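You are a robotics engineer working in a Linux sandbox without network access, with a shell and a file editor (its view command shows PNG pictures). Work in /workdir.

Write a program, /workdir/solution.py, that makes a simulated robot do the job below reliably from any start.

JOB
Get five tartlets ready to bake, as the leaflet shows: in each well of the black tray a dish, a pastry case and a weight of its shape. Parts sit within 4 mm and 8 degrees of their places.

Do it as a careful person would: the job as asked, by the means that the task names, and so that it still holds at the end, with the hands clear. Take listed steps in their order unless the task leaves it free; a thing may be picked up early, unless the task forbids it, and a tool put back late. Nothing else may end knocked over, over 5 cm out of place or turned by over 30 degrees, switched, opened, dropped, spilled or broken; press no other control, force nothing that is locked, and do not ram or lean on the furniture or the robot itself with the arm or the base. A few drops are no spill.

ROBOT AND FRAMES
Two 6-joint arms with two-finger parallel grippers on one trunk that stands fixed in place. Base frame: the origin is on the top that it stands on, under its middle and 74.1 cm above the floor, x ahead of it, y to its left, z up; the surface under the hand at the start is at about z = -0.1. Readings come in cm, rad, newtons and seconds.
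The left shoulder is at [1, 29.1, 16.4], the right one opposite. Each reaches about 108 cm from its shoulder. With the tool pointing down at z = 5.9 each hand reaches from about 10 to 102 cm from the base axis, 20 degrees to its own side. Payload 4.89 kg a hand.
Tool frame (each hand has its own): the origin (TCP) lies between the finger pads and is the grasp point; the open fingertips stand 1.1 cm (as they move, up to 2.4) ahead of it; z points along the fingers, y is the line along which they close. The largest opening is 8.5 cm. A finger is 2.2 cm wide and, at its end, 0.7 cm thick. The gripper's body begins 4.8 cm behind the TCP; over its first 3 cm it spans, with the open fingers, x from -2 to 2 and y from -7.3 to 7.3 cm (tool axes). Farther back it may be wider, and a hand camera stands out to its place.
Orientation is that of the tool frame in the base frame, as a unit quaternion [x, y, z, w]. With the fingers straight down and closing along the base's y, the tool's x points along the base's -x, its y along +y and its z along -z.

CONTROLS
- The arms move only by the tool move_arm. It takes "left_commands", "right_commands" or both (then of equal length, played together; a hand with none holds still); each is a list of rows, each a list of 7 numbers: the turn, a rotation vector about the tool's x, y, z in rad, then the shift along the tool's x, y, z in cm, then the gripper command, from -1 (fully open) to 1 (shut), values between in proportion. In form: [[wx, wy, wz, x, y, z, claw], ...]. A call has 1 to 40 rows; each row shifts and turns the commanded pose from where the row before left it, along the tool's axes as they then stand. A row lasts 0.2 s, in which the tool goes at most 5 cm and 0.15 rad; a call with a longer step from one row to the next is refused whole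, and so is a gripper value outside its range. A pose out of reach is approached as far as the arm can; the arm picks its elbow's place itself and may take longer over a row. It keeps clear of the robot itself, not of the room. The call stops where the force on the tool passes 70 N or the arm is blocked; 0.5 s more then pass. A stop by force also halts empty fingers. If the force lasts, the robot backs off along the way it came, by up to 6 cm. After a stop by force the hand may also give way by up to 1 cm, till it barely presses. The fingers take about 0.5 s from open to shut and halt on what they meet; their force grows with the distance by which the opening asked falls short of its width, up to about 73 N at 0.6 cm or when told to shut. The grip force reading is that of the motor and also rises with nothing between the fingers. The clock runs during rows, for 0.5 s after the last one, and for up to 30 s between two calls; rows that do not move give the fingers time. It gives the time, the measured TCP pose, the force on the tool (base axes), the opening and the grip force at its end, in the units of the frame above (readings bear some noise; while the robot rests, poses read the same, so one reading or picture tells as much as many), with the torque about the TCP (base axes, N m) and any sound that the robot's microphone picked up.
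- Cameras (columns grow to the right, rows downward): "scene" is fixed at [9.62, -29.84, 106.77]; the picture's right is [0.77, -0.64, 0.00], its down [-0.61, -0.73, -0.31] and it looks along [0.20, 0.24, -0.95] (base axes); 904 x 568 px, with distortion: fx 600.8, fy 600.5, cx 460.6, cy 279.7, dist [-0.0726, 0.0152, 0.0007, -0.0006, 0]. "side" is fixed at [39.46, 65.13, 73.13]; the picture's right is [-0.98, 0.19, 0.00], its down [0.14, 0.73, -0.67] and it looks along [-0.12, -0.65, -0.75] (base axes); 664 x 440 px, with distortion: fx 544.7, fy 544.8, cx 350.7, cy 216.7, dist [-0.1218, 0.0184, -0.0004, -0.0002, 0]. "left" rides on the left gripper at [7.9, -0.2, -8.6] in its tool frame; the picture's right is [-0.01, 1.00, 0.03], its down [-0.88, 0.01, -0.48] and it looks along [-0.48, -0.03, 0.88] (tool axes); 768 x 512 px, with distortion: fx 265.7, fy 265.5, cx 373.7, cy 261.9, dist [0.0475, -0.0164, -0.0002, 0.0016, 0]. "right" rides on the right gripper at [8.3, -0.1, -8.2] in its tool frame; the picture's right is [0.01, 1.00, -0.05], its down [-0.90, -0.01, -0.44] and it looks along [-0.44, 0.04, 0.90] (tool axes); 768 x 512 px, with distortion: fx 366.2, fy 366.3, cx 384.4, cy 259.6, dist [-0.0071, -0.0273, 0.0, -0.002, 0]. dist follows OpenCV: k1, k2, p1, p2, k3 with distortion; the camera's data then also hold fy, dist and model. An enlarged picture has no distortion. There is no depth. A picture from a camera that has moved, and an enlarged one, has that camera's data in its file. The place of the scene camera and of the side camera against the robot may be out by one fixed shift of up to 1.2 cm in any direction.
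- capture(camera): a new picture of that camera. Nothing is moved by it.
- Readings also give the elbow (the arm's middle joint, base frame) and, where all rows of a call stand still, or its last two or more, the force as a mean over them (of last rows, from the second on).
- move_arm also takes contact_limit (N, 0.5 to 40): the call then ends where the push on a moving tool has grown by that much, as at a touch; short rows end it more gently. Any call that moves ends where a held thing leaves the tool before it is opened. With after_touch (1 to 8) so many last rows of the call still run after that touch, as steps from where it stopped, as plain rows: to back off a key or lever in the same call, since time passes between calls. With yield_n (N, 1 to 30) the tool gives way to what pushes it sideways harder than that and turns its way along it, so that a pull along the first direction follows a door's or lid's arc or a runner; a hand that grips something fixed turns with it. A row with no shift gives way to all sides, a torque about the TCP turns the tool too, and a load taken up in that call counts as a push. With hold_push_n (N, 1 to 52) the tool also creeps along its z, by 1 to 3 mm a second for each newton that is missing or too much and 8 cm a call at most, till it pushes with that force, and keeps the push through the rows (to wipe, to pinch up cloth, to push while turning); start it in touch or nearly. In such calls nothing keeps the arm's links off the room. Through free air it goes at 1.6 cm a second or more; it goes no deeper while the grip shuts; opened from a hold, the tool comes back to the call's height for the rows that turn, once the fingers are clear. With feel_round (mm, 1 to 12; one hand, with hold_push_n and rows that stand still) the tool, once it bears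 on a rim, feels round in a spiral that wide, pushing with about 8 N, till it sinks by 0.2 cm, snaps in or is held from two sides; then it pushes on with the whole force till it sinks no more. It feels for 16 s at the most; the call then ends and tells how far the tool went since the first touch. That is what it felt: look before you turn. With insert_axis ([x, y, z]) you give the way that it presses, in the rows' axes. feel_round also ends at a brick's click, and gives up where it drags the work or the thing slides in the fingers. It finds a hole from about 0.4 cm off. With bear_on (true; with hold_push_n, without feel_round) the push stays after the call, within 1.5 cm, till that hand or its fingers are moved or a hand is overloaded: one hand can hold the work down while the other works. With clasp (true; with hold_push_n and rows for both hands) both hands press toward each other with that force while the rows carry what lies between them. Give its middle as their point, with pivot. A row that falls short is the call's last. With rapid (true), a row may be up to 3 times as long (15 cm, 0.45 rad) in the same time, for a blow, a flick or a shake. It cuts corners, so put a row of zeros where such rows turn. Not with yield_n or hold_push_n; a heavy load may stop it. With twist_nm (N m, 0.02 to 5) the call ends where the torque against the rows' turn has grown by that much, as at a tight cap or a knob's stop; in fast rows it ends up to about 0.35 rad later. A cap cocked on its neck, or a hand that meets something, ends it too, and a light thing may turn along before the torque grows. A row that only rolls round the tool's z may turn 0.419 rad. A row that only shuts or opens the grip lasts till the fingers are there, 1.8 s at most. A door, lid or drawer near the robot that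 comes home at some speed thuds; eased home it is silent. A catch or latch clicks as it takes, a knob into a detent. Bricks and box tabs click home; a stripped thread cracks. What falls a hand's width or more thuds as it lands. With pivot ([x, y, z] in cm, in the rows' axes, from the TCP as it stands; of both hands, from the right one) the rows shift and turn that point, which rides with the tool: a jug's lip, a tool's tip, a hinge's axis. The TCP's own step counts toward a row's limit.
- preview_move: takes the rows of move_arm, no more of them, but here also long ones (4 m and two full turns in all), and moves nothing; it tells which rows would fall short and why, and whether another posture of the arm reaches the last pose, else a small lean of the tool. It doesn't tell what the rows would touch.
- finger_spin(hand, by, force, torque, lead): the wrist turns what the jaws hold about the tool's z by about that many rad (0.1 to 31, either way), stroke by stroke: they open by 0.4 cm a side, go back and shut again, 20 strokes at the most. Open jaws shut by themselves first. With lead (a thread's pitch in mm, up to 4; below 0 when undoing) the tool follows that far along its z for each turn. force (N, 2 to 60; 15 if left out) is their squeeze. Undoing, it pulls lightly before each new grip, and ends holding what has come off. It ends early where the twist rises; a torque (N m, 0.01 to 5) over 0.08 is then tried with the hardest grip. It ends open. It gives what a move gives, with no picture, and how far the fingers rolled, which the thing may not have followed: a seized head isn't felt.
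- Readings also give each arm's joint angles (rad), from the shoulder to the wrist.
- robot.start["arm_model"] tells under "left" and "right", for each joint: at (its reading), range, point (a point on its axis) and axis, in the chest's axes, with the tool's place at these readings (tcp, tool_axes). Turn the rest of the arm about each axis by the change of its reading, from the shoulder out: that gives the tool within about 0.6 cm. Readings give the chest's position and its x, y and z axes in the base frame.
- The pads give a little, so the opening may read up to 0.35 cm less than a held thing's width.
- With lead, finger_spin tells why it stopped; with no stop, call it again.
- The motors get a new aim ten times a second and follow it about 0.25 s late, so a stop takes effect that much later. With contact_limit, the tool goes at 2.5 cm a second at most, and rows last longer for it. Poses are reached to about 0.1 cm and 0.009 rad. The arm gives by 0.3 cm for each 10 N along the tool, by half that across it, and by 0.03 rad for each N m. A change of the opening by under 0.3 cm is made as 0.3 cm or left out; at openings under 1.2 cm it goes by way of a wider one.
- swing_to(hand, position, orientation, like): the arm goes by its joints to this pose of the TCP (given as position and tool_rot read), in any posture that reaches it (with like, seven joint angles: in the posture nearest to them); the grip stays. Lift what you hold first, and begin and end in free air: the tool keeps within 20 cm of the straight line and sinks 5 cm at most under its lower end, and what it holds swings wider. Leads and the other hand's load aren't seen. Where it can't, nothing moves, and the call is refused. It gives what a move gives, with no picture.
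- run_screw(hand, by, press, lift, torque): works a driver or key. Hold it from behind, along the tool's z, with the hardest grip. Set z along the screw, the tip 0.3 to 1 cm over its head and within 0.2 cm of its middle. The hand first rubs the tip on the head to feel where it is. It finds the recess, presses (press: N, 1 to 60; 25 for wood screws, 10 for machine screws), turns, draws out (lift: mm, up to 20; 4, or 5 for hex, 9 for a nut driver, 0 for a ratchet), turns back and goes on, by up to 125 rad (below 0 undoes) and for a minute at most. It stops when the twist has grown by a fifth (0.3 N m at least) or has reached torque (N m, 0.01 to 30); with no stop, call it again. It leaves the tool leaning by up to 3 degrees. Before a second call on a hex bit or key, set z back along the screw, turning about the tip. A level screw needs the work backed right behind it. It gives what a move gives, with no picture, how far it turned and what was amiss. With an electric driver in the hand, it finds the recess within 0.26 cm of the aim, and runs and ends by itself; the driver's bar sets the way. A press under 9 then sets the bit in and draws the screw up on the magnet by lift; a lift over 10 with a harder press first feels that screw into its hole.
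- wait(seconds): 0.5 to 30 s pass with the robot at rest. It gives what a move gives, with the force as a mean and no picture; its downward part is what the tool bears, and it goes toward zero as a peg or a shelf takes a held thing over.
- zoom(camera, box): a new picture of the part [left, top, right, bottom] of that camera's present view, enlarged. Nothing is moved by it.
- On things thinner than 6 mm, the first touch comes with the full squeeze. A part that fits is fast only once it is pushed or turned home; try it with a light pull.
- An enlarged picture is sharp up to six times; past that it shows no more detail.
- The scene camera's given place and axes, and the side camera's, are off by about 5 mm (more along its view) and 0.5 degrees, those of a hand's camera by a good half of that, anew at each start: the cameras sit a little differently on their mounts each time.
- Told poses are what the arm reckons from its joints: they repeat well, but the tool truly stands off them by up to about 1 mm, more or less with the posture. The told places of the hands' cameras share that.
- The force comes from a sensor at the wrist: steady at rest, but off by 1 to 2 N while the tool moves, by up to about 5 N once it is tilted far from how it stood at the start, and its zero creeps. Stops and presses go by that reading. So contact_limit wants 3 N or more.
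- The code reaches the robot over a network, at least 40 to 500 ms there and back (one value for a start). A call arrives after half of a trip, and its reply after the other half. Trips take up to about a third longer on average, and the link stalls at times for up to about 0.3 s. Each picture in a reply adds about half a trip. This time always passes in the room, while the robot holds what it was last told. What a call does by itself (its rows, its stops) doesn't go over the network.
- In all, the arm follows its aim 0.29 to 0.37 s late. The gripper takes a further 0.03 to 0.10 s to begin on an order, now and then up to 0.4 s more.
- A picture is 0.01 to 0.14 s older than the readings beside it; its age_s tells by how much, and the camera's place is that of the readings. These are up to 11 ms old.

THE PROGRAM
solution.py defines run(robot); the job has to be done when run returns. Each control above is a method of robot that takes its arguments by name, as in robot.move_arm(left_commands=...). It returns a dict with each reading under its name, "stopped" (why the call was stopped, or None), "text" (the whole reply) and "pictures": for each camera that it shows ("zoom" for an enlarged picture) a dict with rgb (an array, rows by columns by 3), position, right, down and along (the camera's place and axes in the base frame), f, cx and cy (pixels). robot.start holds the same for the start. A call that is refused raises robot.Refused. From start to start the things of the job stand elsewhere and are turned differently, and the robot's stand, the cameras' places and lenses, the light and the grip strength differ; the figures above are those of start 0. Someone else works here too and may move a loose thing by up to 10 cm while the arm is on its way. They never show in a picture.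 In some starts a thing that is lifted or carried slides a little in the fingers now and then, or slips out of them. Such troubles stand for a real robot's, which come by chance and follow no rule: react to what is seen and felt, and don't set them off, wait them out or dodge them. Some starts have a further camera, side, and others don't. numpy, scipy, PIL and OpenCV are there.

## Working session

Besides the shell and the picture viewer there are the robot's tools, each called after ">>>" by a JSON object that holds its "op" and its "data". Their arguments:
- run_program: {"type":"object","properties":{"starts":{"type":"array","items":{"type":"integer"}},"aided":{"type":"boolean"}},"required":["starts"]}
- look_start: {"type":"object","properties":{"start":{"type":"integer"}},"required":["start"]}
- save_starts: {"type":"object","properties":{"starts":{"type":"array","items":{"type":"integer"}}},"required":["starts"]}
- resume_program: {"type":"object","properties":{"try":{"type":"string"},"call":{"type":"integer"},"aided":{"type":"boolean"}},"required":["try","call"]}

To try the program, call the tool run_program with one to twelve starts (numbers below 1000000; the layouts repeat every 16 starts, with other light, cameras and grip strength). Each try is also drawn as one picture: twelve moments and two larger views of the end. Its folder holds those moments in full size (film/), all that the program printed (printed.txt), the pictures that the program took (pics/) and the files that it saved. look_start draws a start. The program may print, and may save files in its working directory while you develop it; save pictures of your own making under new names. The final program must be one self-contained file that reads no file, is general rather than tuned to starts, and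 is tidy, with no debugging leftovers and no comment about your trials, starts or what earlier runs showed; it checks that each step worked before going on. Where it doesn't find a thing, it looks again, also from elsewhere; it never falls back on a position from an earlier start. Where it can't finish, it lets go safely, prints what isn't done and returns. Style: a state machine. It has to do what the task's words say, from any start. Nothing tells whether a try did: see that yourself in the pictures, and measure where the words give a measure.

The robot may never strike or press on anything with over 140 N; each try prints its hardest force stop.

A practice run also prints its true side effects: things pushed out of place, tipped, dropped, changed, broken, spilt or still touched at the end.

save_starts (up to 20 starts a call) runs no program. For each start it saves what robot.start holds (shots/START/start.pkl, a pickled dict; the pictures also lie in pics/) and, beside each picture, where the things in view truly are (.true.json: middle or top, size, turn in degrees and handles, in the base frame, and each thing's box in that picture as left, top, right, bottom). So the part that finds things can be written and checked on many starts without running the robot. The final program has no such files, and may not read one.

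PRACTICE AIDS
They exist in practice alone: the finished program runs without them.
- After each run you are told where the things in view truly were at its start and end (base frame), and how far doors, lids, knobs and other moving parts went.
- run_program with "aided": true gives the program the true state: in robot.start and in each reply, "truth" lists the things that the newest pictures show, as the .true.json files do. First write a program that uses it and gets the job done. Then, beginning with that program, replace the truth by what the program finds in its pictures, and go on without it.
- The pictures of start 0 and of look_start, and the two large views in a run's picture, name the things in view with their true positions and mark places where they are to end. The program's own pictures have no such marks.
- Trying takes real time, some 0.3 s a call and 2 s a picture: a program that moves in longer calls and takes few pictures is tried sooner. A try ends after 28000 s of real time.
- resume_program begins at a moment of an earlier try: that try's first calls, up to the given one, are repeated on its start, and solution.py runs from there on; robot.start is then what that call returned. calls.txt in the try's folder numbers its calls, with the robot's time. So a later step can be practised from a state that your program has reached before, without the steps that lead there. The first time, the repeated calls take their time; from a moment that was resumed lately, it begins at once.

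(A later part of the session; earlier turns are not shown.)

```bash
cd /workdir && cat src/c_find.py src/d_arm.py
```

```text
# ---------------------------------------------------------------------------------------------
# Finding things
# ---------------------------------------------------------------------------------------------

LEAST_SCORE = 0.42
PASTRY_WARMTH = 0.22


def template(model, attitude):
    """The pose at which the model is sought in this attitude, and its edges then as seen from above."""
    if stands(attitude):
        edges = model.edges[(model.edges["trust"] == 1) | (model.layer == "tray")]
    else:
        edges = model.seen_from(35 * attitude[2, :3]).edges
        edges = edges[edges["trust"] == 1]
    pose = shifted(attitude, -transform(attitude, model.edges["centre"][:1])[0])
    normals = edges["normal"][::2] @ attitude[:3, :3].T
    return pose, transform(pose, edges["point"][::2])[:, :2], np.arctan2(normals[:, 1], normals[:, 0])


@lru_cache(maxsize=None)
def templates(model, fallen):
    if fallen:
        headings, spins = range(0, 360, 12), (0, 30, 60) if model.shape == "square" else (0,)
        tilts = (45, 68, 90, 112, 135) if model.layer == "weight" else (45, 68, 90, 112, 140, 175)
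    else:
        headings = {"round": [0], "square": range(0, 90, 10)}.get(model.shape, range(0, 360, 4))
        tilts = spins = (0,)
    turns = Rotation.from_euler("ZYZ", list(itertools.product(headings, tilts, spins)), degrees=True)
    return [template(model, attitude) for attitude in pose_of(turn=turns.as_rotvec())]


def propose(view, model, area, count, fallen):
    """Poses within the area at which the view, seen from above, has edges like the model's."""
    cell, ground = (0.3, -0.5) if model.layer == "tray" else (0.12, 0.3)
    margin = int(max(norm(points).max() for _, points, _ in templates(model, fallen)) / cell) + 2
    xs, ys = (np.arange(low - margin * cell, high + margin * cell, cell) for low, high in area.T)
    grid = np.stack(np.broadcast_arrays(xs[:, None], ys, ground + model.height + model.edges["centre"][0, 2]), -1)
    by_x, by_y = np.gradient(cv2.GaussianBlur(view.colours(grid), (0, 0), 0.8), axis=(0, 1))
    doubled = np.sum((by_x + 1j * by_y) ** 2, -1) * view.covers(grid)
    doubled /= np.abs(doubled) + 0.04 * np.sqrt(np.abs(doubled)) + 1e-9
    channels = [cv2.dilate(np.maximum(np.real(doubled * np.exp(-2j * np.pi * k / 12)), 0).astype(np.float32),
                           np.ones((3, 3))) ** 2 for k in range(12)]
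    rows, columns = len(xs) - 2 * margin, len(ys) - 2 * margin
    best, best_template = np.zeros((rows, columns), np.float32), np.zeros((rows, columns), int)
    for index, (_, points, angles) in enumerate(templates(model, fallen)):
        offsets, kinds = np.rint(points / cell).astype(int) + margin, np.rint(angles * 12 / np.pi).astype(int) % 12
        score = sum(channels[kind][i:i + rows, j:j + columns] for (i, j), kind in zip(offsets, kinds)) / len(points)
        best_template[score > best] = index
        best = np.maximum(best, score)
    peaks = np.argwhere((best == maximum_filter(best, int(3 / cell))) & (best > 0.12))
    poses = []
    for i, j in sorted(peaks, key=lambda peak: -best[tuple(peak)])[:count]:
        place = grid[i + margin, j + margin]
        toward_eye = np.cross(Z, view.eye - place) / norm(view.eye - place)
        poses.append(pose_of(place, fallen * toward_eye) @ templates(model, fallen)[best_template[i, j]][0])
    return poses


def warmth(sighting):
    """How much more red than blue the thing is within its main outline; about 0 for white and grey."""
    edges, view = sighting.model.edges[sighting.model.edges["trust"] == 1], sighting.view
    inside = np.concatenate([edges["centre"] + share * (edges["point"] - edges["centre"]) for share in (0.5, 0.75)])
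    points = transform(sighting.pose, inside)
    shown = view.shows(points)
    colours = view.colours(points[shown] if shown.any() else points)
    return np.percentile(colours[:, 0] - colours[:, 2], 65) - view.cast


def convincing(sighting, least_visible):
    """Whether enough of the outline is confirmed, and the colour fits. Only pastry is warm from above."""
    if sighting.visible < least_visible or sighting.score < LEAST_SCORE:
        return False
    if sighting.model.layer == "case":
        return warmth(sighting) > PASTRY_WARMTH
    return sighting.model.layer == "tray" or not stands(sighting.pose) or warmth(sighting) < PASTRY_WARMTH


def detect(view, model, area, fallen=False):
    """Sightings of all things of this model that the view shows within the area, upright or fallen."""
    if model.layer == "tray":
        count, limits = 2, spread(0.6, 1.0, 0.005, 0.05)
    else:
        count, limits = (12, spread(1.0, 1.0, 0.2, 0.2)) if fallen else (8, spread(0.6, 1.2, 0.2, 0.1))
    sightings = [match(view, model, pose, limits, 0.9) for pose in propose(view, model, area, count, fallen)]
    return [sighting for sighting in sightings if convincing(sighting, 0.7)]


@dataclass(eq=False)
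class Thing:
    """A part or the tray, with its sightings since it last moved."""
    model: Model
    pose: np.ndarray
    scale: float = 1.0
    sightings: list = field(default_factory=list)

    @property
    def evidence(self):
        return sum(sighting.score - 0.35 for sighting in self.sightings)

    @property
    def middle(self):
        return transform(self.pose, self.model.edges["centre"][:1])[0]

    def surroundings(self, margin):
        """The corners of a box round it."""
        half = np.max(self.model.half) + margin
        return self.pose[:3, 3] + list(itertools.product((-half, half), (-half, half), (-self.model.height, 0)))

    def gap_to(self, sighting):
        """How far from this thing the sighting seems to be."""
        seen = transform(sighting.pose, sighting.model.edges["centre"][:1])[0]
        return norm(sighting.view.slide(seen, self.middle[2]) - self.middle)

    def fused(self, sightings, pose):
        """The pose and size by these sightings. What is nearly level is taken as level."""
        size = (1.0, 0.015) if len(sightings) > 2 else (self.scale, 0.002)
        pose, scale = fuse(sightings, pose, spread(1, 1, 0.2, 0.2), *size)
        if stands(pose) and tilt_of(pose) < 0.08:
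            return fuse(sightings, levelled(pose), spread(1, 1, 5e-4, 0.2), *size)
        return pose, scale

    def other_poses(self):
        """Poses that it may have instead: for the tray those seen, for a part other attitudes about its middle."""
        if self.model.layer == "tray":
            return [sighting.pose for sighting in self.sightings[-4:]]
        if stands(self.pose):
            tilts = [0 * Z] + [0.35 * (np.cos(angle) * X + np.sin(angle) * Y) for angle in np.arange(8) * np.pi / 4]
            attitudes = pose_of(turn=tilts) @ pose_of(turn=yaw_of(self.pose) * Z)
        else:
            tilts = np.outer((-0.6, -0.3, 0, 0.3, 0.6), np.cross(Z, self.pose[:3, 2]))
            spins = np.outer((-0.5, 0, 0.5) if self.model.shape == "square" else (0,), Z)
            attitudes = pose_of(turn=tilts)[:, None] @ pose_of(turn=turn_of(self.pose)) @ pose_of(turn=spins)
        return shifted(attitudes.reshape(-1, 4, 4), self.middle) @ pose_of(-self.model.edges["centre"][0])

    def refit(self):
        """Fits the thing anew, from its pose and from others, and keeps what suits all views best."""
        def fit(pose):
            scale, sightings = self.scale, []
            for limits, reach in ((spread(0.5, 0.5, 0.04, 0.1), 0.8), (spread(0.1, 0.15, 0.015, 0.02), 0.3)):
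                sightings = [match(view, self.model, pose, limits, reach, scale, int(60 * reach)) for view in views]
                sightings = [sighting for sighting in sightings if sighting.score > 0.25]
                if sightings:
                    pose, scale = self.fused(sightings, pose)
            return sightings, pose, scale

        views = [sighting.view for sighting in self.sightings[-6:]]
        fits = [fit(pose) for pose in (self.pose, *self.other_poses())]
        self.sightings, self.pose, self.scale = max(fits, key=lambda found: sum(each.score for each in found[0]))

    def track(self, view):
        """Looks for the thing near its known pose, and refines that. Tells whether it is there."""
        is_tray = self.model.layer == "tray"
        limits = spread(0.4, 0.1, 0.002, 0.03) if is_tray else spread(0.4, 0.4, 0.12, 0.12)
        sighting = match(view, self.model, self.pose, limits, 0.9, self.scale)
        if not convincing(sighting, 0.2 if is_tray else 0.4 if stands(self.pose) else 0.8):
            return False
        if self.gap_to(sighting) > 0.4 or norm(turn_of(between(self.pose, sighting.pose))) > limits[5]:
            self.pose, self.sightings = sighting.pose, []
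        self.sightings = self.sightings[-4:] + [sighting]
        if is_tray or (len(self.sightings) > 2 and sighting.score > 0.6):
            self.pose, self.scale = self.fused(self.sightings, self.pose)
        else:
            self.refit()
        return True


def gather(sightings):
    """The things behind sightings from several views, the surest first. No two parts share a place."""
    things = []
    for sighting in sorted(sightings, key=lambda sighting: -sighting.score - 0.12 * stands(sighting.pose)):
        same = [thing for thing in things if thing.model is sighting.model and thing.gap_to(sighting) < 2.0]
        if not same:
            things.append(Thing(sighting.model, sighting.pose, sightings=[sighting]))
        elif all(other.view is not sighting.view for other in same[0].sightings):
            if sighting.model.layer != "tray" or abs(yaw_of(between(same[0].pose, sighting.pose))) < 0.1:
                same[0].sightings.insert(0, sighting)
    kept = []
    for thing in sorted(things, key=lambda thing: -thing.evidence):
        rivals = [other for other in kept if (other.model.layer == "tray") == (thing.model.layer == "tray")]
        if all(other.gap_to(thing.sightings[-1]) > 2.0 for other in rivals):
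            kept.append(thing)
    return kept


# ---------------------------------------------------------------------------------------------
# The arms
# ---------------------------------------------------------------------------------------------

SHOULDER_OFFSET, UPPER_ARM, FOREARM, FOREARM_OFFSET = 13.8, 42.5, 39.2, 0.7
WRIST_OFFSET, WRIST_LINK, TOOL_LENGTH = 13.4, 10.0, 24.2
FULL_OPENING, PAD_HALF_WIDTH = 8.5, 1.1
MAST = (13 * Z, np.array([-20.0, 0, 80]), 5.5)
TRUNK = ((-Z, 8 * Z, 5.5), (12 * Z - 8 * X, 12 * Z + 4.5 * X, 3.5), MAST)
MAX_ROWS, MAX_TURN = 40, 0.14

# The light side faces of the open finger pads, in a frame at the hand camera's place.
PAD_FRAME = np.array([[0, 0, 1, 8.0], [1, 0, 0, 0], [0, 1, 0, -8.5], [0, 0, 0, 1]])
PADS = Model("pads", "open", 0.0,
             np.concatenate([outline((y, 7.585, -6.9), (0.255, 1.715), 0.02, 60, +1) for y in (-4.69, 4.69)]), [])


def find_pads(view, pose):
    """The pads near this pose. They are long and narrow, so the fit starts from several places along them."""
    sightings = [match(view, PADS, pose @ pose_of(along * Y), spread(0.35, 0.4, 0.004, 0.004), 1.2)
                 for along in np.linspace(-0.9, 0.9, 7)]
    return max(sightings, key=lambda sighting: sighting.score)


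def fingertip(opening):
    """How far the fingertips stand ahead of the TCP at this opening."""
    return np.interp(opening, [1.2, 3.0, 4.3, 5.5, 7.0, 8.5], [2.41, 2.32, 2.18, 1.97, 1.61, 1.05])


def hand_balls(opening):
    """The hand's shape as balls (x, y, z, radius) in the tool frame."""
    tip, side = fingertip(opening), opening / 2
    finger = [(x, side + 0.35, tip - back, 0.4) for x in (-0.75, 0, 0.75) for back in (0.35, 1.0)]
    finger += [(x, side + 0.75, tip - back, 0.8) for x in (-0.4, 0.4) for back in (1.8, 3.0)]
    finger += [(0, side + 1.3, tip - 4.4, 1.4), (0, 0.6 * side + 3.0, -6.2, 2.0)]
    body = [(0, 0, -9, 4.2), (0, 0, -13, 4.2), (0, 0, -18, 4.5), (0, 0, -24, 5.0), (8.5, 0, -9.5, 3.0)]
    return np.r_[finger, np.multiply(finger, (1, -1, 1, 1)), body]


def line(a, b, count=8):
    """Poses on the straight way from a to b, both included."""
    share = np.linspace(0, 1, count)[:, None]
    change = between(a, b)
    return a @ pose_of(share * change[:3, 3], share * turn_of(change))


def arch(a, b, bend, long_way, count=28):
    """Poses on a bent way from one tool pose to another; the tool turns the short or the long way round."""
    share = np.linspace(0, 1, count)[:, None]
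    tilts = [np.cross(pose[:3, 2], Z) / np.sinc(tilt_of(pose) / np.pi) for pose in (a, b)]
    first, last = (yaw_of(pose_of(turn=-tilt) @ pose @ pose_of(turn=np.pi * Y)) for tilt, pose in zip(tilts, (a, b)))
    turn = wrap(last - first)
    turn -= long_way * np.copysign(2 * np.pi, turn)
    positions = a[:3, 3] + share * (b - a)[:3, 3] + np.sin(np.pi * share) ** 0.7 * bend
    return (pose_of(positions, tilts[0] + share * (tilts[1] - tilts[0]))
            @ tool_pose((0, 0, 0), first + share[:, 0] * turn))


def resample(path, step, turn, ease=False):
    """Poses along a path, no more than a step and a turn apart; ease starts and ends it gently."""
    moves = between(path[:-1], path[1:])
    shifts, turns = moves[:, :3, 3], turn_of(moves)
    effort = np.r_[0, np.cumsum(np.maximum(norm(shifts) / step, norm(turns) / turn) + 1e-9)]
    pace = np.ones(int(np.ceil(effort[-1])))
    if ease:
        pace = np.convolve(pace, np.ones(3))
    place = np.interp(np.r_[0, np.cumsum(pace)] / pace.sum() * effort[-1], effort, np.arange(len(path)))
    index = np.minimum(place.astype(int), len(moves) - 1)
    share = (place - index)[:, None]
    return path[index] @ pose_of(share * shifts[index], share * turns[index])


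class Camera:
    """Takes enlarged pictures of a region in space."""

    def __init__(self, robot, name):
        picture = robot.start["pictures"][name]
        self.robot, self.name, self.first_pose = robot, name, camera_pose(picture)
        self.focal, self.centre = picture["f"], np.array([picture["cx"], picture["cy"]])
        self.size = np.array(picture["rgb"].shape[1::-1])

    def enlarge(self, pose, points):
        """A picture of these points, from the camera standing at the given pose."""
        local = transform(np.linalg.inv(pose), points)
        pixels = np.clip(local[:, :2] / np.maximum(local[:, 2:], 1) * self.focal + self.centre, 0, self.size)
        half = self.size / 2 * np.clip(np.max(np.ptp(pixels, axis=0) / self.size), 0.25, 1)
        middle = np.clip((pixels.min(0) + pixels.max(0)) / 2, half, self.size - half)
        box = [int(round(value)) for value in np.r_[middle - half, middle + half]]
        return self.robot.zoom(camera=self.name, box=box)["pictures"]["zoom"]


class Arm:
    """One arm with its gripper and camera. load is a ball round what it holds, in the tool frame."""

    def __init__(self, robot, name):
        model = robot.start["arm_model"][name]
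        self.robot, self.name, self.reply = robot, name, robot.start
        self.hub = np.add(model["point"][0], robot.start["chest position"])
        self.inward = -np.sign(self.hub[1])
        self.ranges = np.delete(model["range"], 2, 0)
        self.opening = FULL_OPENING
        self.camera = Camera(robot, name)
        self.mount = between(self.pose, self.camera.first_pose)
        self.correction, self.cast, self.camera_measures = np.eye(4), 0.0, []
        self.ready_pose = tool_pose((36, -22 * self.inward, 30), 0.3 * self.inward)
        self.rest_pose = tool_pose((0, -23 * self.inward, 58), 1.1 * self.inward)
        self.other, self.load = None, NO_BALLS

    @property
    def pose(self):
        return pose_of(self.reply[f"{self.name}_position"],
                       Rotation.from_quat(self.reply[f"{self.name}_tool_rot"]).as_rotvec())

    @property
    def width(self):
        return self.reply[f"{self.name}_width"]

    @property
    def grip_force(self):
        return self.reply[f"{self.name}_gripper_force"]

    @property
    def grip_region(self):
        return self.pose[:3, 3] + 4.5 * np.r_[np.eye(3), -np.eye(3)]

    def posture(self, poses):
        """For each tool pose: the joint angles, the shoulder's axis, and the upper arm and forearm."""
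        tool_x, tool_z = poses[:, :3, 0], poses[:, :3, 2]
        wrist = poses[:, :3, 3] - TOOL_LENGTH * tool_z - self.hub
        heading = (np.arctan2(wrist[:, 1], wrist[:, 0])
                   - self.inward * np.arcsin(np.minimum(WRIST_OFFSET / norm(wrist[:, :2]), 1)))
        ahead = np.c_[np.cos(heading), np.sin(heading), 0 * heading]
        axis = self.inward * np.cross(Z, ahead)
        link = self.inward * np.cross(tool_z, axis)
        link /= norm(link)[:, None]
        out, up = np.sum((wrist - WRIST_LINK * link) * ahead, 1), (wrist - WRIST_LINK * link)[:, 2]
        elbow = np.arccos(np.clip((out ** 2 + up ** 2 - UPPER_ARM ** 2 - FOREARM ** 2)
                                  / (2 * UPPER_ARM * FOREARM), -1, 1))
        shoulder = np.arctan2(out, up) - np.arctan2(FOREARM * np.sin(elbow), UPPER_ARM + FOREARM * np.cos(elbow))
        pitch = np.arctan2(link[:, 2], np.sum(link * ahead, 1)) + shoulder + elbow
        swing = np.arccos(np.clip(-np.sum(axis * tool_z, 1), -1, 1))
        roll = np.arctan2(np.sum(np.cross(tool_x, link) * tool_z, 1), -np.sum(link * tool_x, 1))
        joints = np.c_[self.inward * heading, shoulder, elbow, pitch, swing, self.inward * roll]
        upper, fore = (length * (np.sin(angle)[:, None] * ahead + np.cos(angle)[:, None] * Z)
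                       for length, angle in ((UPPER_ARM, shoulder), (FOREARM, shoulder + elbow)))
        return joints, axis[:, None], upper[:, None], fore[:, None]

    def keep_out(self, axis, upper):
        """The capsules round this arm's foot, shoulder and upper arm that no hand may enter."""
        shoulder = self.hub + SHOULDER_OFFSET * axis
        return [(self.hub - 17.4 * Z, self.hub - 12 * Z, 10.5), (self.hub - 6.6 * Z, self.hub + Z, 8.5),
                (self.hub + 3 * axis, self.hub + 14.6 * axis, 8.2), (shoulder, shoulder + upper, 9.5)]

    def slack(self, poses, opening):
        """About how many cm each tool pose lies within the arm's reach, with the other arm at rest."""
        joints, axis, upper, fore = self.posture(poses)
        to_ends = np.minimum(joints - self.ranges[:, 0], self.ranges[:, 1] - joints).min(1)
        to_singular = np.minimum(joints[:, 2], np.pi / 2 - np.abs(joints[:, 4] - np.pi / 2)) - 0.4
        tip, knuckle = opening / 2 + 0.2, opening / 4 + 3.0
        balls = np.array([(0, tip, 0.4, 0.7), (0, -tip, 0.4, 0.7), (0, knuckle, -5.2, 1.8),
                          (0, -knuckle, -5.2, 1.8), (0, 0, -10.6, 4.9), (0, 0, -17, 3.7),
                          (0, 0, -TOOL_LENGTH, 3.9), (7.9, 0, -10.5, 1.2)])
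        hand = transform(poses, balls[:, :3])
        elbow = self.hub + upper + FOREARM_OFFSET * axis
        points = np.concatenate([hand, elbow + fore, elbow + fore + (WRIST_OFFSET - FOREARM_OFFSET) * axis], 1)
        radii = np.r_[balls[:, 3], 6.0, 4.3]
        resting = self.other.rest_pose[:3, 3]
        capsules = (self.keep_out(axis, upper) + [(resting + 4 * Z, resting + 25 * Z, 11.0), *TRUNK]
                    + self.other.keep_out(*self.other.posture(self.other.rest_pose[None])[1:3]))
        slacks = [(segment_distance(points, a, b) - radius - radii).min(1) for a, b, radius in capsules]
        slacks += [segment_distance(hand[:, -1:], elbow, elbow + fore)[:, 0] - 9.0,
                   segment_distance(self.hub + upper + SHOULDER_OFFSET * axis, *MAST[:2])[:, 0] - MAST[2] - 6.0,
                   20 * (to_ends - 0.05), 20 * to_singular, points[:, -2:, 2].min(1) - 14.0]
        return np.min(slacks, 0)

    def commands(self, poses):
        moves = between(poses[:-1], poses[1:])
        claw = np.full(len(moves), np.clip(1 - 2 * self.opening / FULL_OPENING, -1, 1))
        return {f"{self.name}_commands": np.c_[turn_of(moves), moves[:, :3, 3], claw].tolist()}

    def can_reach(self, poses):
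        """Asks the robot whether it reaches these poses in turn; the first is the present pose."""
        return "fall short" not in self.robot.preview_move(**self.commands(poses[:MAX_ROWS + 1]))["text"]

    def follow(self, path, step=4.5, **options):
        """Moves along a path that begins at the present pose. Tells whether the tool got to its end."""
        poses = resample(path, step, MAX_TURN, ease=step > 1)
        for first in range(0, len(poses) - 1, MAX_ROWS):
            piece = poses[first:first + MAX_ROWS + 1]
            self.reply = self.robot.move_arm(**self.commands(piece), **options)
            error, allowed = between(piece[-1], self.pose), 0.35 + 0.012 * norm((piece[-1] - piece[0])[:3, 3])
            if self.reply["stopped"] or norm(error[:3, 3]) > allowed or norm(turn_of(error)) > 0.04:
                return False
        return True

    def go(self, pose, step=4.5, **options):
        return self.follow(line(self.pose, pose), step, **options)

    def set_opening(self, opening):
        opening = min(opening, FULL_OPENING)
        if abs(opening - self.opening) > 0.29:
            self.opening = opening
            self.reply = self.robot.move_arm(**self.commands(np.array([self.pose, self.pose])))

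    def look(self, points):
        """A view of these points by the hand's camera."""
        picture = self.camera.enlarge(self.pose @ self.mount, points)
        told = camera_pose(picture)
        balls = np.r_[hand_balls(self.width)[:-1], self.load]
        balls[:, :3] = transform(told @ np.linalg.inv(self.mount), balls[:, :3])
        return View(picture, told @ self.correction, balls, self.cast)

    def tool_in(self, view):
        """The tool's pose when the hand's camera took this view."""
        return view.pose @ np.linalg.inv(self.mount @ self.correction)

    def measure_camera(self):
        """Corrects the camera's told pose, and finds its colour cast, by how it sees the open fingers."""
        corners = np.array([[PAD_HALF_WIDTH, y, z] for y in (-5.8, 5.8) for z in (-3.2, 2.5)])
        view = self.look(transform(self.pose, corners))
        view.blockers = NO_BALLS
        pads = self.tool_in(view) @ PAD_FRAME
        sighting = find_pads(view, pads)
        if sighting.score > 0.6:
            found = self.correction @ between(view.pose, pads @ between(sighting.pose, view.pose))
            self.camera_measures.append(np.r_[found[:3, 3], turn_of(found), view.cast + warmth(sighting)])
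            typical = np.median(self.camera_measures, 0)
            self.correction, self.cast = pose_of(typical[:3], typical[3:6]), typical[6]
```

```bash
cd /workdir && cat src/e_plan.py
```

```text
# ---------------------------------------------------------------------------------------------
# What is on the table, and how the hands get at it
# ---------------------------------------------------------------------------------------------

GRIP_DEPTH = {"dish": 1.15, "case": 0.95, "weight": 1.5}        # of the fingertips under a part's top
LEANS = (0.0, 0.2, 0.4, 0.55, 0.7, 0.85, -0.2, -0.4)
WIDE_GAP, NARROW_GAP = 1.7, 0.9                                 # by which the fingers open past a part
SEAT_OFFSET, SEAT_ANGLE, SEAT_SCORE = 0.3, np.radians(6), 0.5   # for a part to count as seated
PLAY_IN_SEAT = spread(0.2, 0.08, 0.03, 0.08)


class Bench:
    """What is known of the things on the table."""

    def __init__(self):
        self.tray, self.tray_known = None, False
        self.loose = []
        self.stacks = [[] for _ in WELLS]       # the parts that are seated in each well
        self.far_edge = -np.inf                 # of the part that stands farthest ahead
        self.vacant = []                        # flat spots from which a cup has been taken
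        self.failed_grasps = []                 # as (arm, tool pose)

    @property
    def seated(self):
        return [part for stack in self.stacks for part in stack]

    @property
    def layer(self):
        """The lowest layer that some well still lacks, or None."""
        return (*LAYERS, None)[min(map(len, self.stacks))]

    def lacking(self, model):
        """How many parts of this model are not accounted for."""
        return (sum(shape == model.shape for shape, _, _ in WELLS)
                - sum(part.model is model for part in self.loose + self.seated))

    @property
    def missing(self):
        """How many things are not accounted for."""
        return sum(map(self.lacking, MODELS.values())) + (not self.tray_known)

    def is_new(self, thing, closely):
        """Whether the thing is none of the known parts. Seen closely, it may lie on a seated one of its kind."""
        near = [part for part in self.loose + self.seated if part.gap_to(thing.sightings[-1]) < 2]
        twins = [part for part in near if part.model is thing.model]
        if any(part in self.loose for part in near) or (twins and not closely):
            return False
        if twins:
            thing.refit()
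        return all(norm(part.middle - thing.middle) > 0.5 for part in twins)

    def take_stock(self, sightings, least_evidence, partly=False):
        """Takes the missing things from the sightings; unless partly, only once they all seem to be there."""
        things = [thing for thing in gather(sightings) if thing.evidence > least_evidence]
        trays = [thing for thing in things if thing.model.layer == "tray" and not self.tray_known][:1]
        parts = []
        for model in filter(self.lacking, MODELS.values()):
            new = [thing for thing in things if thing.model is model and self.is_new(thing, partly)]
            parts += new[:self.lacking(model)]
        if partly or len(trays + parts) == self.missing:
            for tray in trays:
                self.replace_tray(tray)
            for part in parts:
                part.refit()
                if part.evidence > 0.7 * least_evidence:
                    self.loose.append(part)
                    self.far_edge = max(self.far_edge, part.middle[0] + part.model.half)

    def sits_in(self, well, part, view):
        """Whether the view shows the part in its place in this well."""
        seat = self.seat(well, part.model.layer)
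        sighting = match(view, part.model, seat, PLAY_IN_SEAT, 0.6, part.scale)
        return (convincing(sighting, 0.5) and sighting.score > SEAT_SCORE and apart(seat, sighting.pose) < SEAT_OFFSET
                and norm(turn_of(between(seat, sighting.pose))) < SEAT_ANGLE)

    def take_as_seated(self, part, view):
        """Counts a loose part as seated, if the view shows it so. Tells whether it does."""
        for well in self.wells_for(part.model):
            seat = self.seat(well, part.model.layer)
            if apart(seat, part.pose) < 2 and self.sits_in(well, part, view):
                part.pose, part.sightings = seat, []
                self.loose.remove(part)
                self.stacks[well].append(part)
                return True
        return False

    def loose_near(self, pose, distance):
        return [part for part in self.loose if apart(part.pose, pose) < distance]

    def uncovered_stacks(self):
        """The wells that hold something, and on which no loose part lies."""
        return [well for well, stack in enumerate(self.stacks) if stack and not self.loose_near(stack[0].pose, 5)]

    def failures_on(self, part):
        return [(arm, pose) for arm, pose in self.failed_grasps if apart(part.pose, pose) < 4]

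    def on_tray(self, part):
        return np.all(np.abs(between(self.tray.pose, part.pose)[:2, 3]) < TRAY_HALF)

    def wells_for(self, model):
        return [well for well, stack in enumerate(self.stacks)
                if WELLS[well][0] == model.shape and len(stack) == LAYERS.index(model.layer)]

    def seat(self, well, layer):
        return self.tray.pose @ pose_of((*np.multiply(WELLS[well][1:], self.tray.scale), SEAT_HEIGHT[layer]))

    def tray_as_filled(self):
        return tray_model(tuple(well for well, stack in enumerate(self.stacks) if stack))

    def carry_along(self, former_pose):
        """Moves the seated parts as the tray has moved from its former pose."""
        for part in self.seated:
            part.pose = self.tray.pose @ between(former_pose, part.pose)

    def track_tray(self, view):
        former_pose, self.tray.model = self.tray.pose, self.tray_as_filled()
        self.tray_known = self.tray.track(view)
        self.carry_along(former_pose)
        return self.tray_known

    def replace_tray(self, tray):
        tray.refit()
        former, self.tray, self.tray_known = self.tray, tray, True
        if self.seated:
            if abs(yaw_of(between(former.pose, tray.pose))) > np.pi / 2:
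                tray.pose, tray.sightings = tray.pose @ pose_of(turn=np.pi * Z), []
            self.carry_along(former.pose)

    def clearance(self, poses, balls, ignore=()):
        """For each pose: how far balls that ride with it stay from the parts and from unknown ground.

        Unknown ground, where the leaflet stands, begins past the farthest part and falls back with height.
        """
        points = transform(poses, balls[:, :3])
        gaps = self.far_edge + 2.5 + 0.35 * points[..., 2] - points[..., 0]
        low = points[..., 2] - balls[:, 3] < 10
        near, nearest = points[low], gaps[low]
        for part in self.loose + self.seated:
            if part not in ignore and norm(near - part.middle).min(initial=99) < 12:
                local = transform(np.linalg.inv(part.pose), near) / part.scale
                nearest = np.minimum(nearest, part.model.distance(local))
        gaps[low] = nearest
        return (gaps - balls[:, 3]).min(-1)

    def headroom(self, poses, balls):
        """For each pose: how far the balls stay over the tray's top, which no board exceeds."""
        return (transform(poses, balls[:, :3])[..., 2] - balls[:, 3]).min(-1) - self.tray.pose[2, 3]


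def spins_of(shape):
    """The turns about its axis after which this shape is the same."""
    return pose_of(turn=np.outer(np.radians(range(0, 360, 15 if shape == "round" else 90)), Z))


@dataclass(eq=False)
class Holds:
    """Ways to hold a part, as tool poses in its frame once that is turned by one of the spins."""
    poses: np.ndarray
    costs: np.ndarray
    spins: np.ndarray
    width: float
    direct: bool = False        # whether the part can go into a well as it is then held


def top_holds(model):
    """Holds by the top of a part that stands."""
    slides = (0.0, -0.8, 0.8, 1.4) if model.shape == "square" and model.layer != "weight" else (0.0,)
    holds, costs = [], []
    for lean, slide, share in itertools.product(LEANS, slides, (1.0, 0.8, 0.64, 0.48)):
        contact = -0.45 * np.clip(lean / 0.5, -1, 1)
        corner_dip = (PAD_HALF_WIDTH - abs(contact)) * abs(np.sin(lean))
        overlap = (share * GRIP_DEPTH[model.layer] - corner_dip) / np.cos(lean)
        if overlap > 0.42:
            holds.append(tool_pose((slide, 0, 0), 0.0, lean)
                         @ pose_of((-contact, 0, overlap - fingertip(model.grip_width))))
            costs.append(max(1.2 * lean, -3 * lean) + slide ** 2 + 2 * (1 - share) + 4 * max(0.6 - overlap, 0))
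    return Holds(np.array(holds), np.array(costs), spins_of(model.shape), model.grip_width, direct=True)


def any_holds(model):
    """Holds by the rim or the knob from any direction, for a part that has fallen over."""
    lean, contact, overlap = np.array(list(itertools.product(np.arange(-3, 3.2, 0.2), (0, -0.7, 0.7), (0.7, 0.4)))).T
    holds = (tool_pose(-0.7 * Z, 0 * lean, lean)
             @ pose_of(np.c_[contact, 0 * lean, overlap - fingertip(model.grip_width)]))
    balls = hand_balls(model.grip_width + NARROW_GAP)
    free = np.all(model.distance(transform(holds, balls[:, :3])) > balls[:, 3] + 0.15, 1)
    costs = 2.5 * np.abs(lean) + 0.5 * np.abs(contact) - 2 * overlap
    return Holds(holds[free], costs[free], spins_of("round" if model.layer == "weight" else model.shape),
                 model.grip_width)


def plate_holds(model):
    """Holds by the two faces of a weight's plate, for one that lies with its knob out of reach."""
    half, _, bottom, top, _ = model.solids[0]
    overlaps = np.array([0.9, 0.7, 0.5])
    rim = pose_of((half, 0, (top + bottom) / 2), np.pi / 2 * X) @ tool_pose((0, 0, 0), 0.0, np.pi / 2)
    holds = rim @ pose_of(np.outer(overlaps - fingertip(0), Z))
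    return Holds(holds, 8 - 2 * overlaps, spins_of("round"), top - bottom)


def holds_for(part, direct):
    if direct:
        return [top_holds(part.model)] if stands(part.pose) else []
    return [any_holds(part.model)] + ([plate_holds(part.model)] if part.model.layer == "weight" else [])


def way_in(pose, axis):
    """The tool's poses over a part, just short of it and at it; axis is the way out."""
    near = shifted(pose, 2.6 * axis)
    return np.array([near @ pose_of(-4.5 * Z), near, pose])


def way_out(poses, part):
    """The direction in which a part is lifted: along the hand, or if it stands, between that and its axis."""
    if not stands(part.pose):
        return -poses[..., :3, 2]
    return 0.5 * part.pose[:3, 2] - 0.5 * poses[..., :3, 2] / np.abs(poses[..., :3, 2] @ part.pose[:3, 2:3])


def pose_costs(bench, arm, poses, axis, width, gap, ignore, floor=0.0):
    """What it costs to shut or open the hand at each pose: infinite where it can't get there.

    floor is how far over the tray's top the hand has to stay.
    """
    ways = way_in(poses, axis).reshape(3, -1, 4, 4)
    balls = np.r_[hand_balls(width), hand_balls(width + gap)]
    slack = np.min([arm.slack(stage, width + gap) for stage in ways], 0)
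    clearance, headroom = bench.clearance(ways[1:], balls, ignore).min(0), bench.headroom(ways[2], balls)
    roll = arm.posture(ways[2])[0][:, 5]
    costs = (0.15 * np.maximum(3 - slack, 0) ** 2 + 3 * np.maximum(1.2 - slack, 0) + 0.06 * roll ** 2
             + 2 * np.maximum(1 - clearance, 0) ** 2 + np.minimum(headroom, 0) ** 2 + 0.5 * tilt_of(ways[2]))
    possible = (slack > -0.8) & (clearance > 0.1) & (headroom > floor)
    return np.where(possible, costs, np.inf).reshape(poses.shape[:-2])


def placings(bench, arm, part, holds, floor=0.0):
    """The wells that are free for a part, and the costs of setting it down, by well, spin and hold."""
    model, spins, wells, costs = part.model, spins_of(part.model.shape), [], []
    for well in bench.wells_for(model):
        seat, ignore = bench.seat(well, model.layer), [part, *bench.stacks[well]]
        if bench.clearance(line(shifted(seat, 4 * Z), seat, 16), model.hull, ignore).min() > 0.1:
            wells.append(well)
            costs.append(pose_costs(bench, arm, seat @ spins[:, None] @ holds, Z, model.grip_width * part.scale,
                                    NARROW_GAP, ignore, floor))
    return wells, np.reshape(costs, (len(wells), len(spins), len(holds)))


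def parkings(bench, grasp, in_hand):
    """Tool poses that set a held part on a vacant spot, as upright as can be; the best first."""
    part = grasp.part
    tools = tool_pose((0, 0, 0), *np.mgrid[0:2 * np.pi:np.pi / 12, -1.2:1.25:0.1].reshape(2, -1))
    held = tools @ in_hand
    foot = held[:, :3, 3] - 0.7 * part.model.height * held[:, :3, 2]
    foot[:, 2] = transform(held, part.model.hull[:, :3])[..., 2].min(1) - 0.1
    options = []
    for spot in bench.vacant:
        room = min(bench.clearance(pose_of(spot), np.array([[0, 0, 1, part.model.half]]), [part]), 10)
        if room > 1:
            poses = shifted(tools, spot - foot)
            costs = (pose_costs(bench, grasp.arm, poses, Z, grasp.width, NARROW_GAP, [part])
                     - 8 * held[:, 2, 2] - 0.15 * room + 0.01 * apart(poses, grasp.arm.pose))
            options += [(costs[i], poses[i]) for i in np.argsort(costs)[:2] if np.isfinite(costs[i])]
    return [pose for _, pose in sorted(options, key=lambda option: option[0])[:8]]


@dataclass(eq=False)
class Grasp:
    """A way to pick a part up. hold is the tool's pose in the part's frame, once that is turned by spin."""
    cost: float
    arm: Arm
    part: Thing
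    spin: np.ndarray
    hold: np.ndarray
    width: float
    opening: float
    direct: bool

    @property
    def way(self):
        pose = self.part.pose @ self.spin @ self.hold
        return way_in(pose, way_out(pose, self.part))


def best_grasp(bench, arm, part, holds):
    """The best of these holds by which the arm can pick the part up and, if direct, set it into a free well."""
    poses, costs, width = part.pose @ holds.spins[:, None] @ holds.poses, holds.costs, holds.width * part.scale
    if holds.direct:
        costs = costs + placings(bench, arm, part, holds.poses)[1].min((0, 1), initial=np.inf)
    floor = 0.0 if holds.direct else np.clip(bench.headroom(part.pose, part.model.hull) + 0.15, -0.95, 0.1)
    for failed in (pose for by, pose in bench.failures_on(part) if by is arm):
        alike = np.exp(-4 * np.sum((poses - failed)[..., :3, :3] ** 2, (-1, -2)))
        costs = costs + alike + 3 * alike ** 8 * np.exp(-12 * apart(poses, failed) ** 2)
    gaps = (WIDE_GAP, NARROW_GAP)
    totals = np.array([pose_costs(bench, arm, poses, way_out(poses, part), width, gap, [part], floor)
                       + costs + 0.75 * (WIDE_GAP - gap) for gap in gaps])
    gap, spin, hold = np.unravel_index(totals.argmin(), totals.shape)
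    return Grasp(totals.min(), arm, part, holds.spins[spin], holds.poses[hold], width, width + gaps[gap], holds.direct)


def route(bench, arm, way, ignore):
    """A clear path from the tool's pose to the start of a way that the arm can then follow, or None."""
    balls = np.r_[hand_balls(arm.opening), arm.load]
    rated = []
    for ahead, aside, up, long_way in itertools.product((0, 5, 12, 20), (0, -7, 7), (0, 2.5, 6, 12), (False, True)):
        path = arch(arm.pose, way[0], np.array([ahead, aside, up]), long_way)
        margins = [arm.slack(path, arm.opening)]
        if bench.tray:
            margins += [bench.clearance(path, balls, ignore), bench.headroom(path, balls)]
        shortfall = sum(max(min(margin[0], margin[-1], 1.5) - margin.min(), 0) for margin in margins)
        if shortfall < 1.3:
            rated.append((30 * shortfall + ahead + abs(aside) + up + 20 * long_way, path))
    legs = [line(a, b, 5)[1:] for a, b in zip(way, way[1:])]
    for _, path in sorted(rated, key=lambda entry: entry[0])[:4]:
        if arm.can_reach(np.concatenate([resample(path, 8.0, 0.4), *legs])):
            return path
    return None
```

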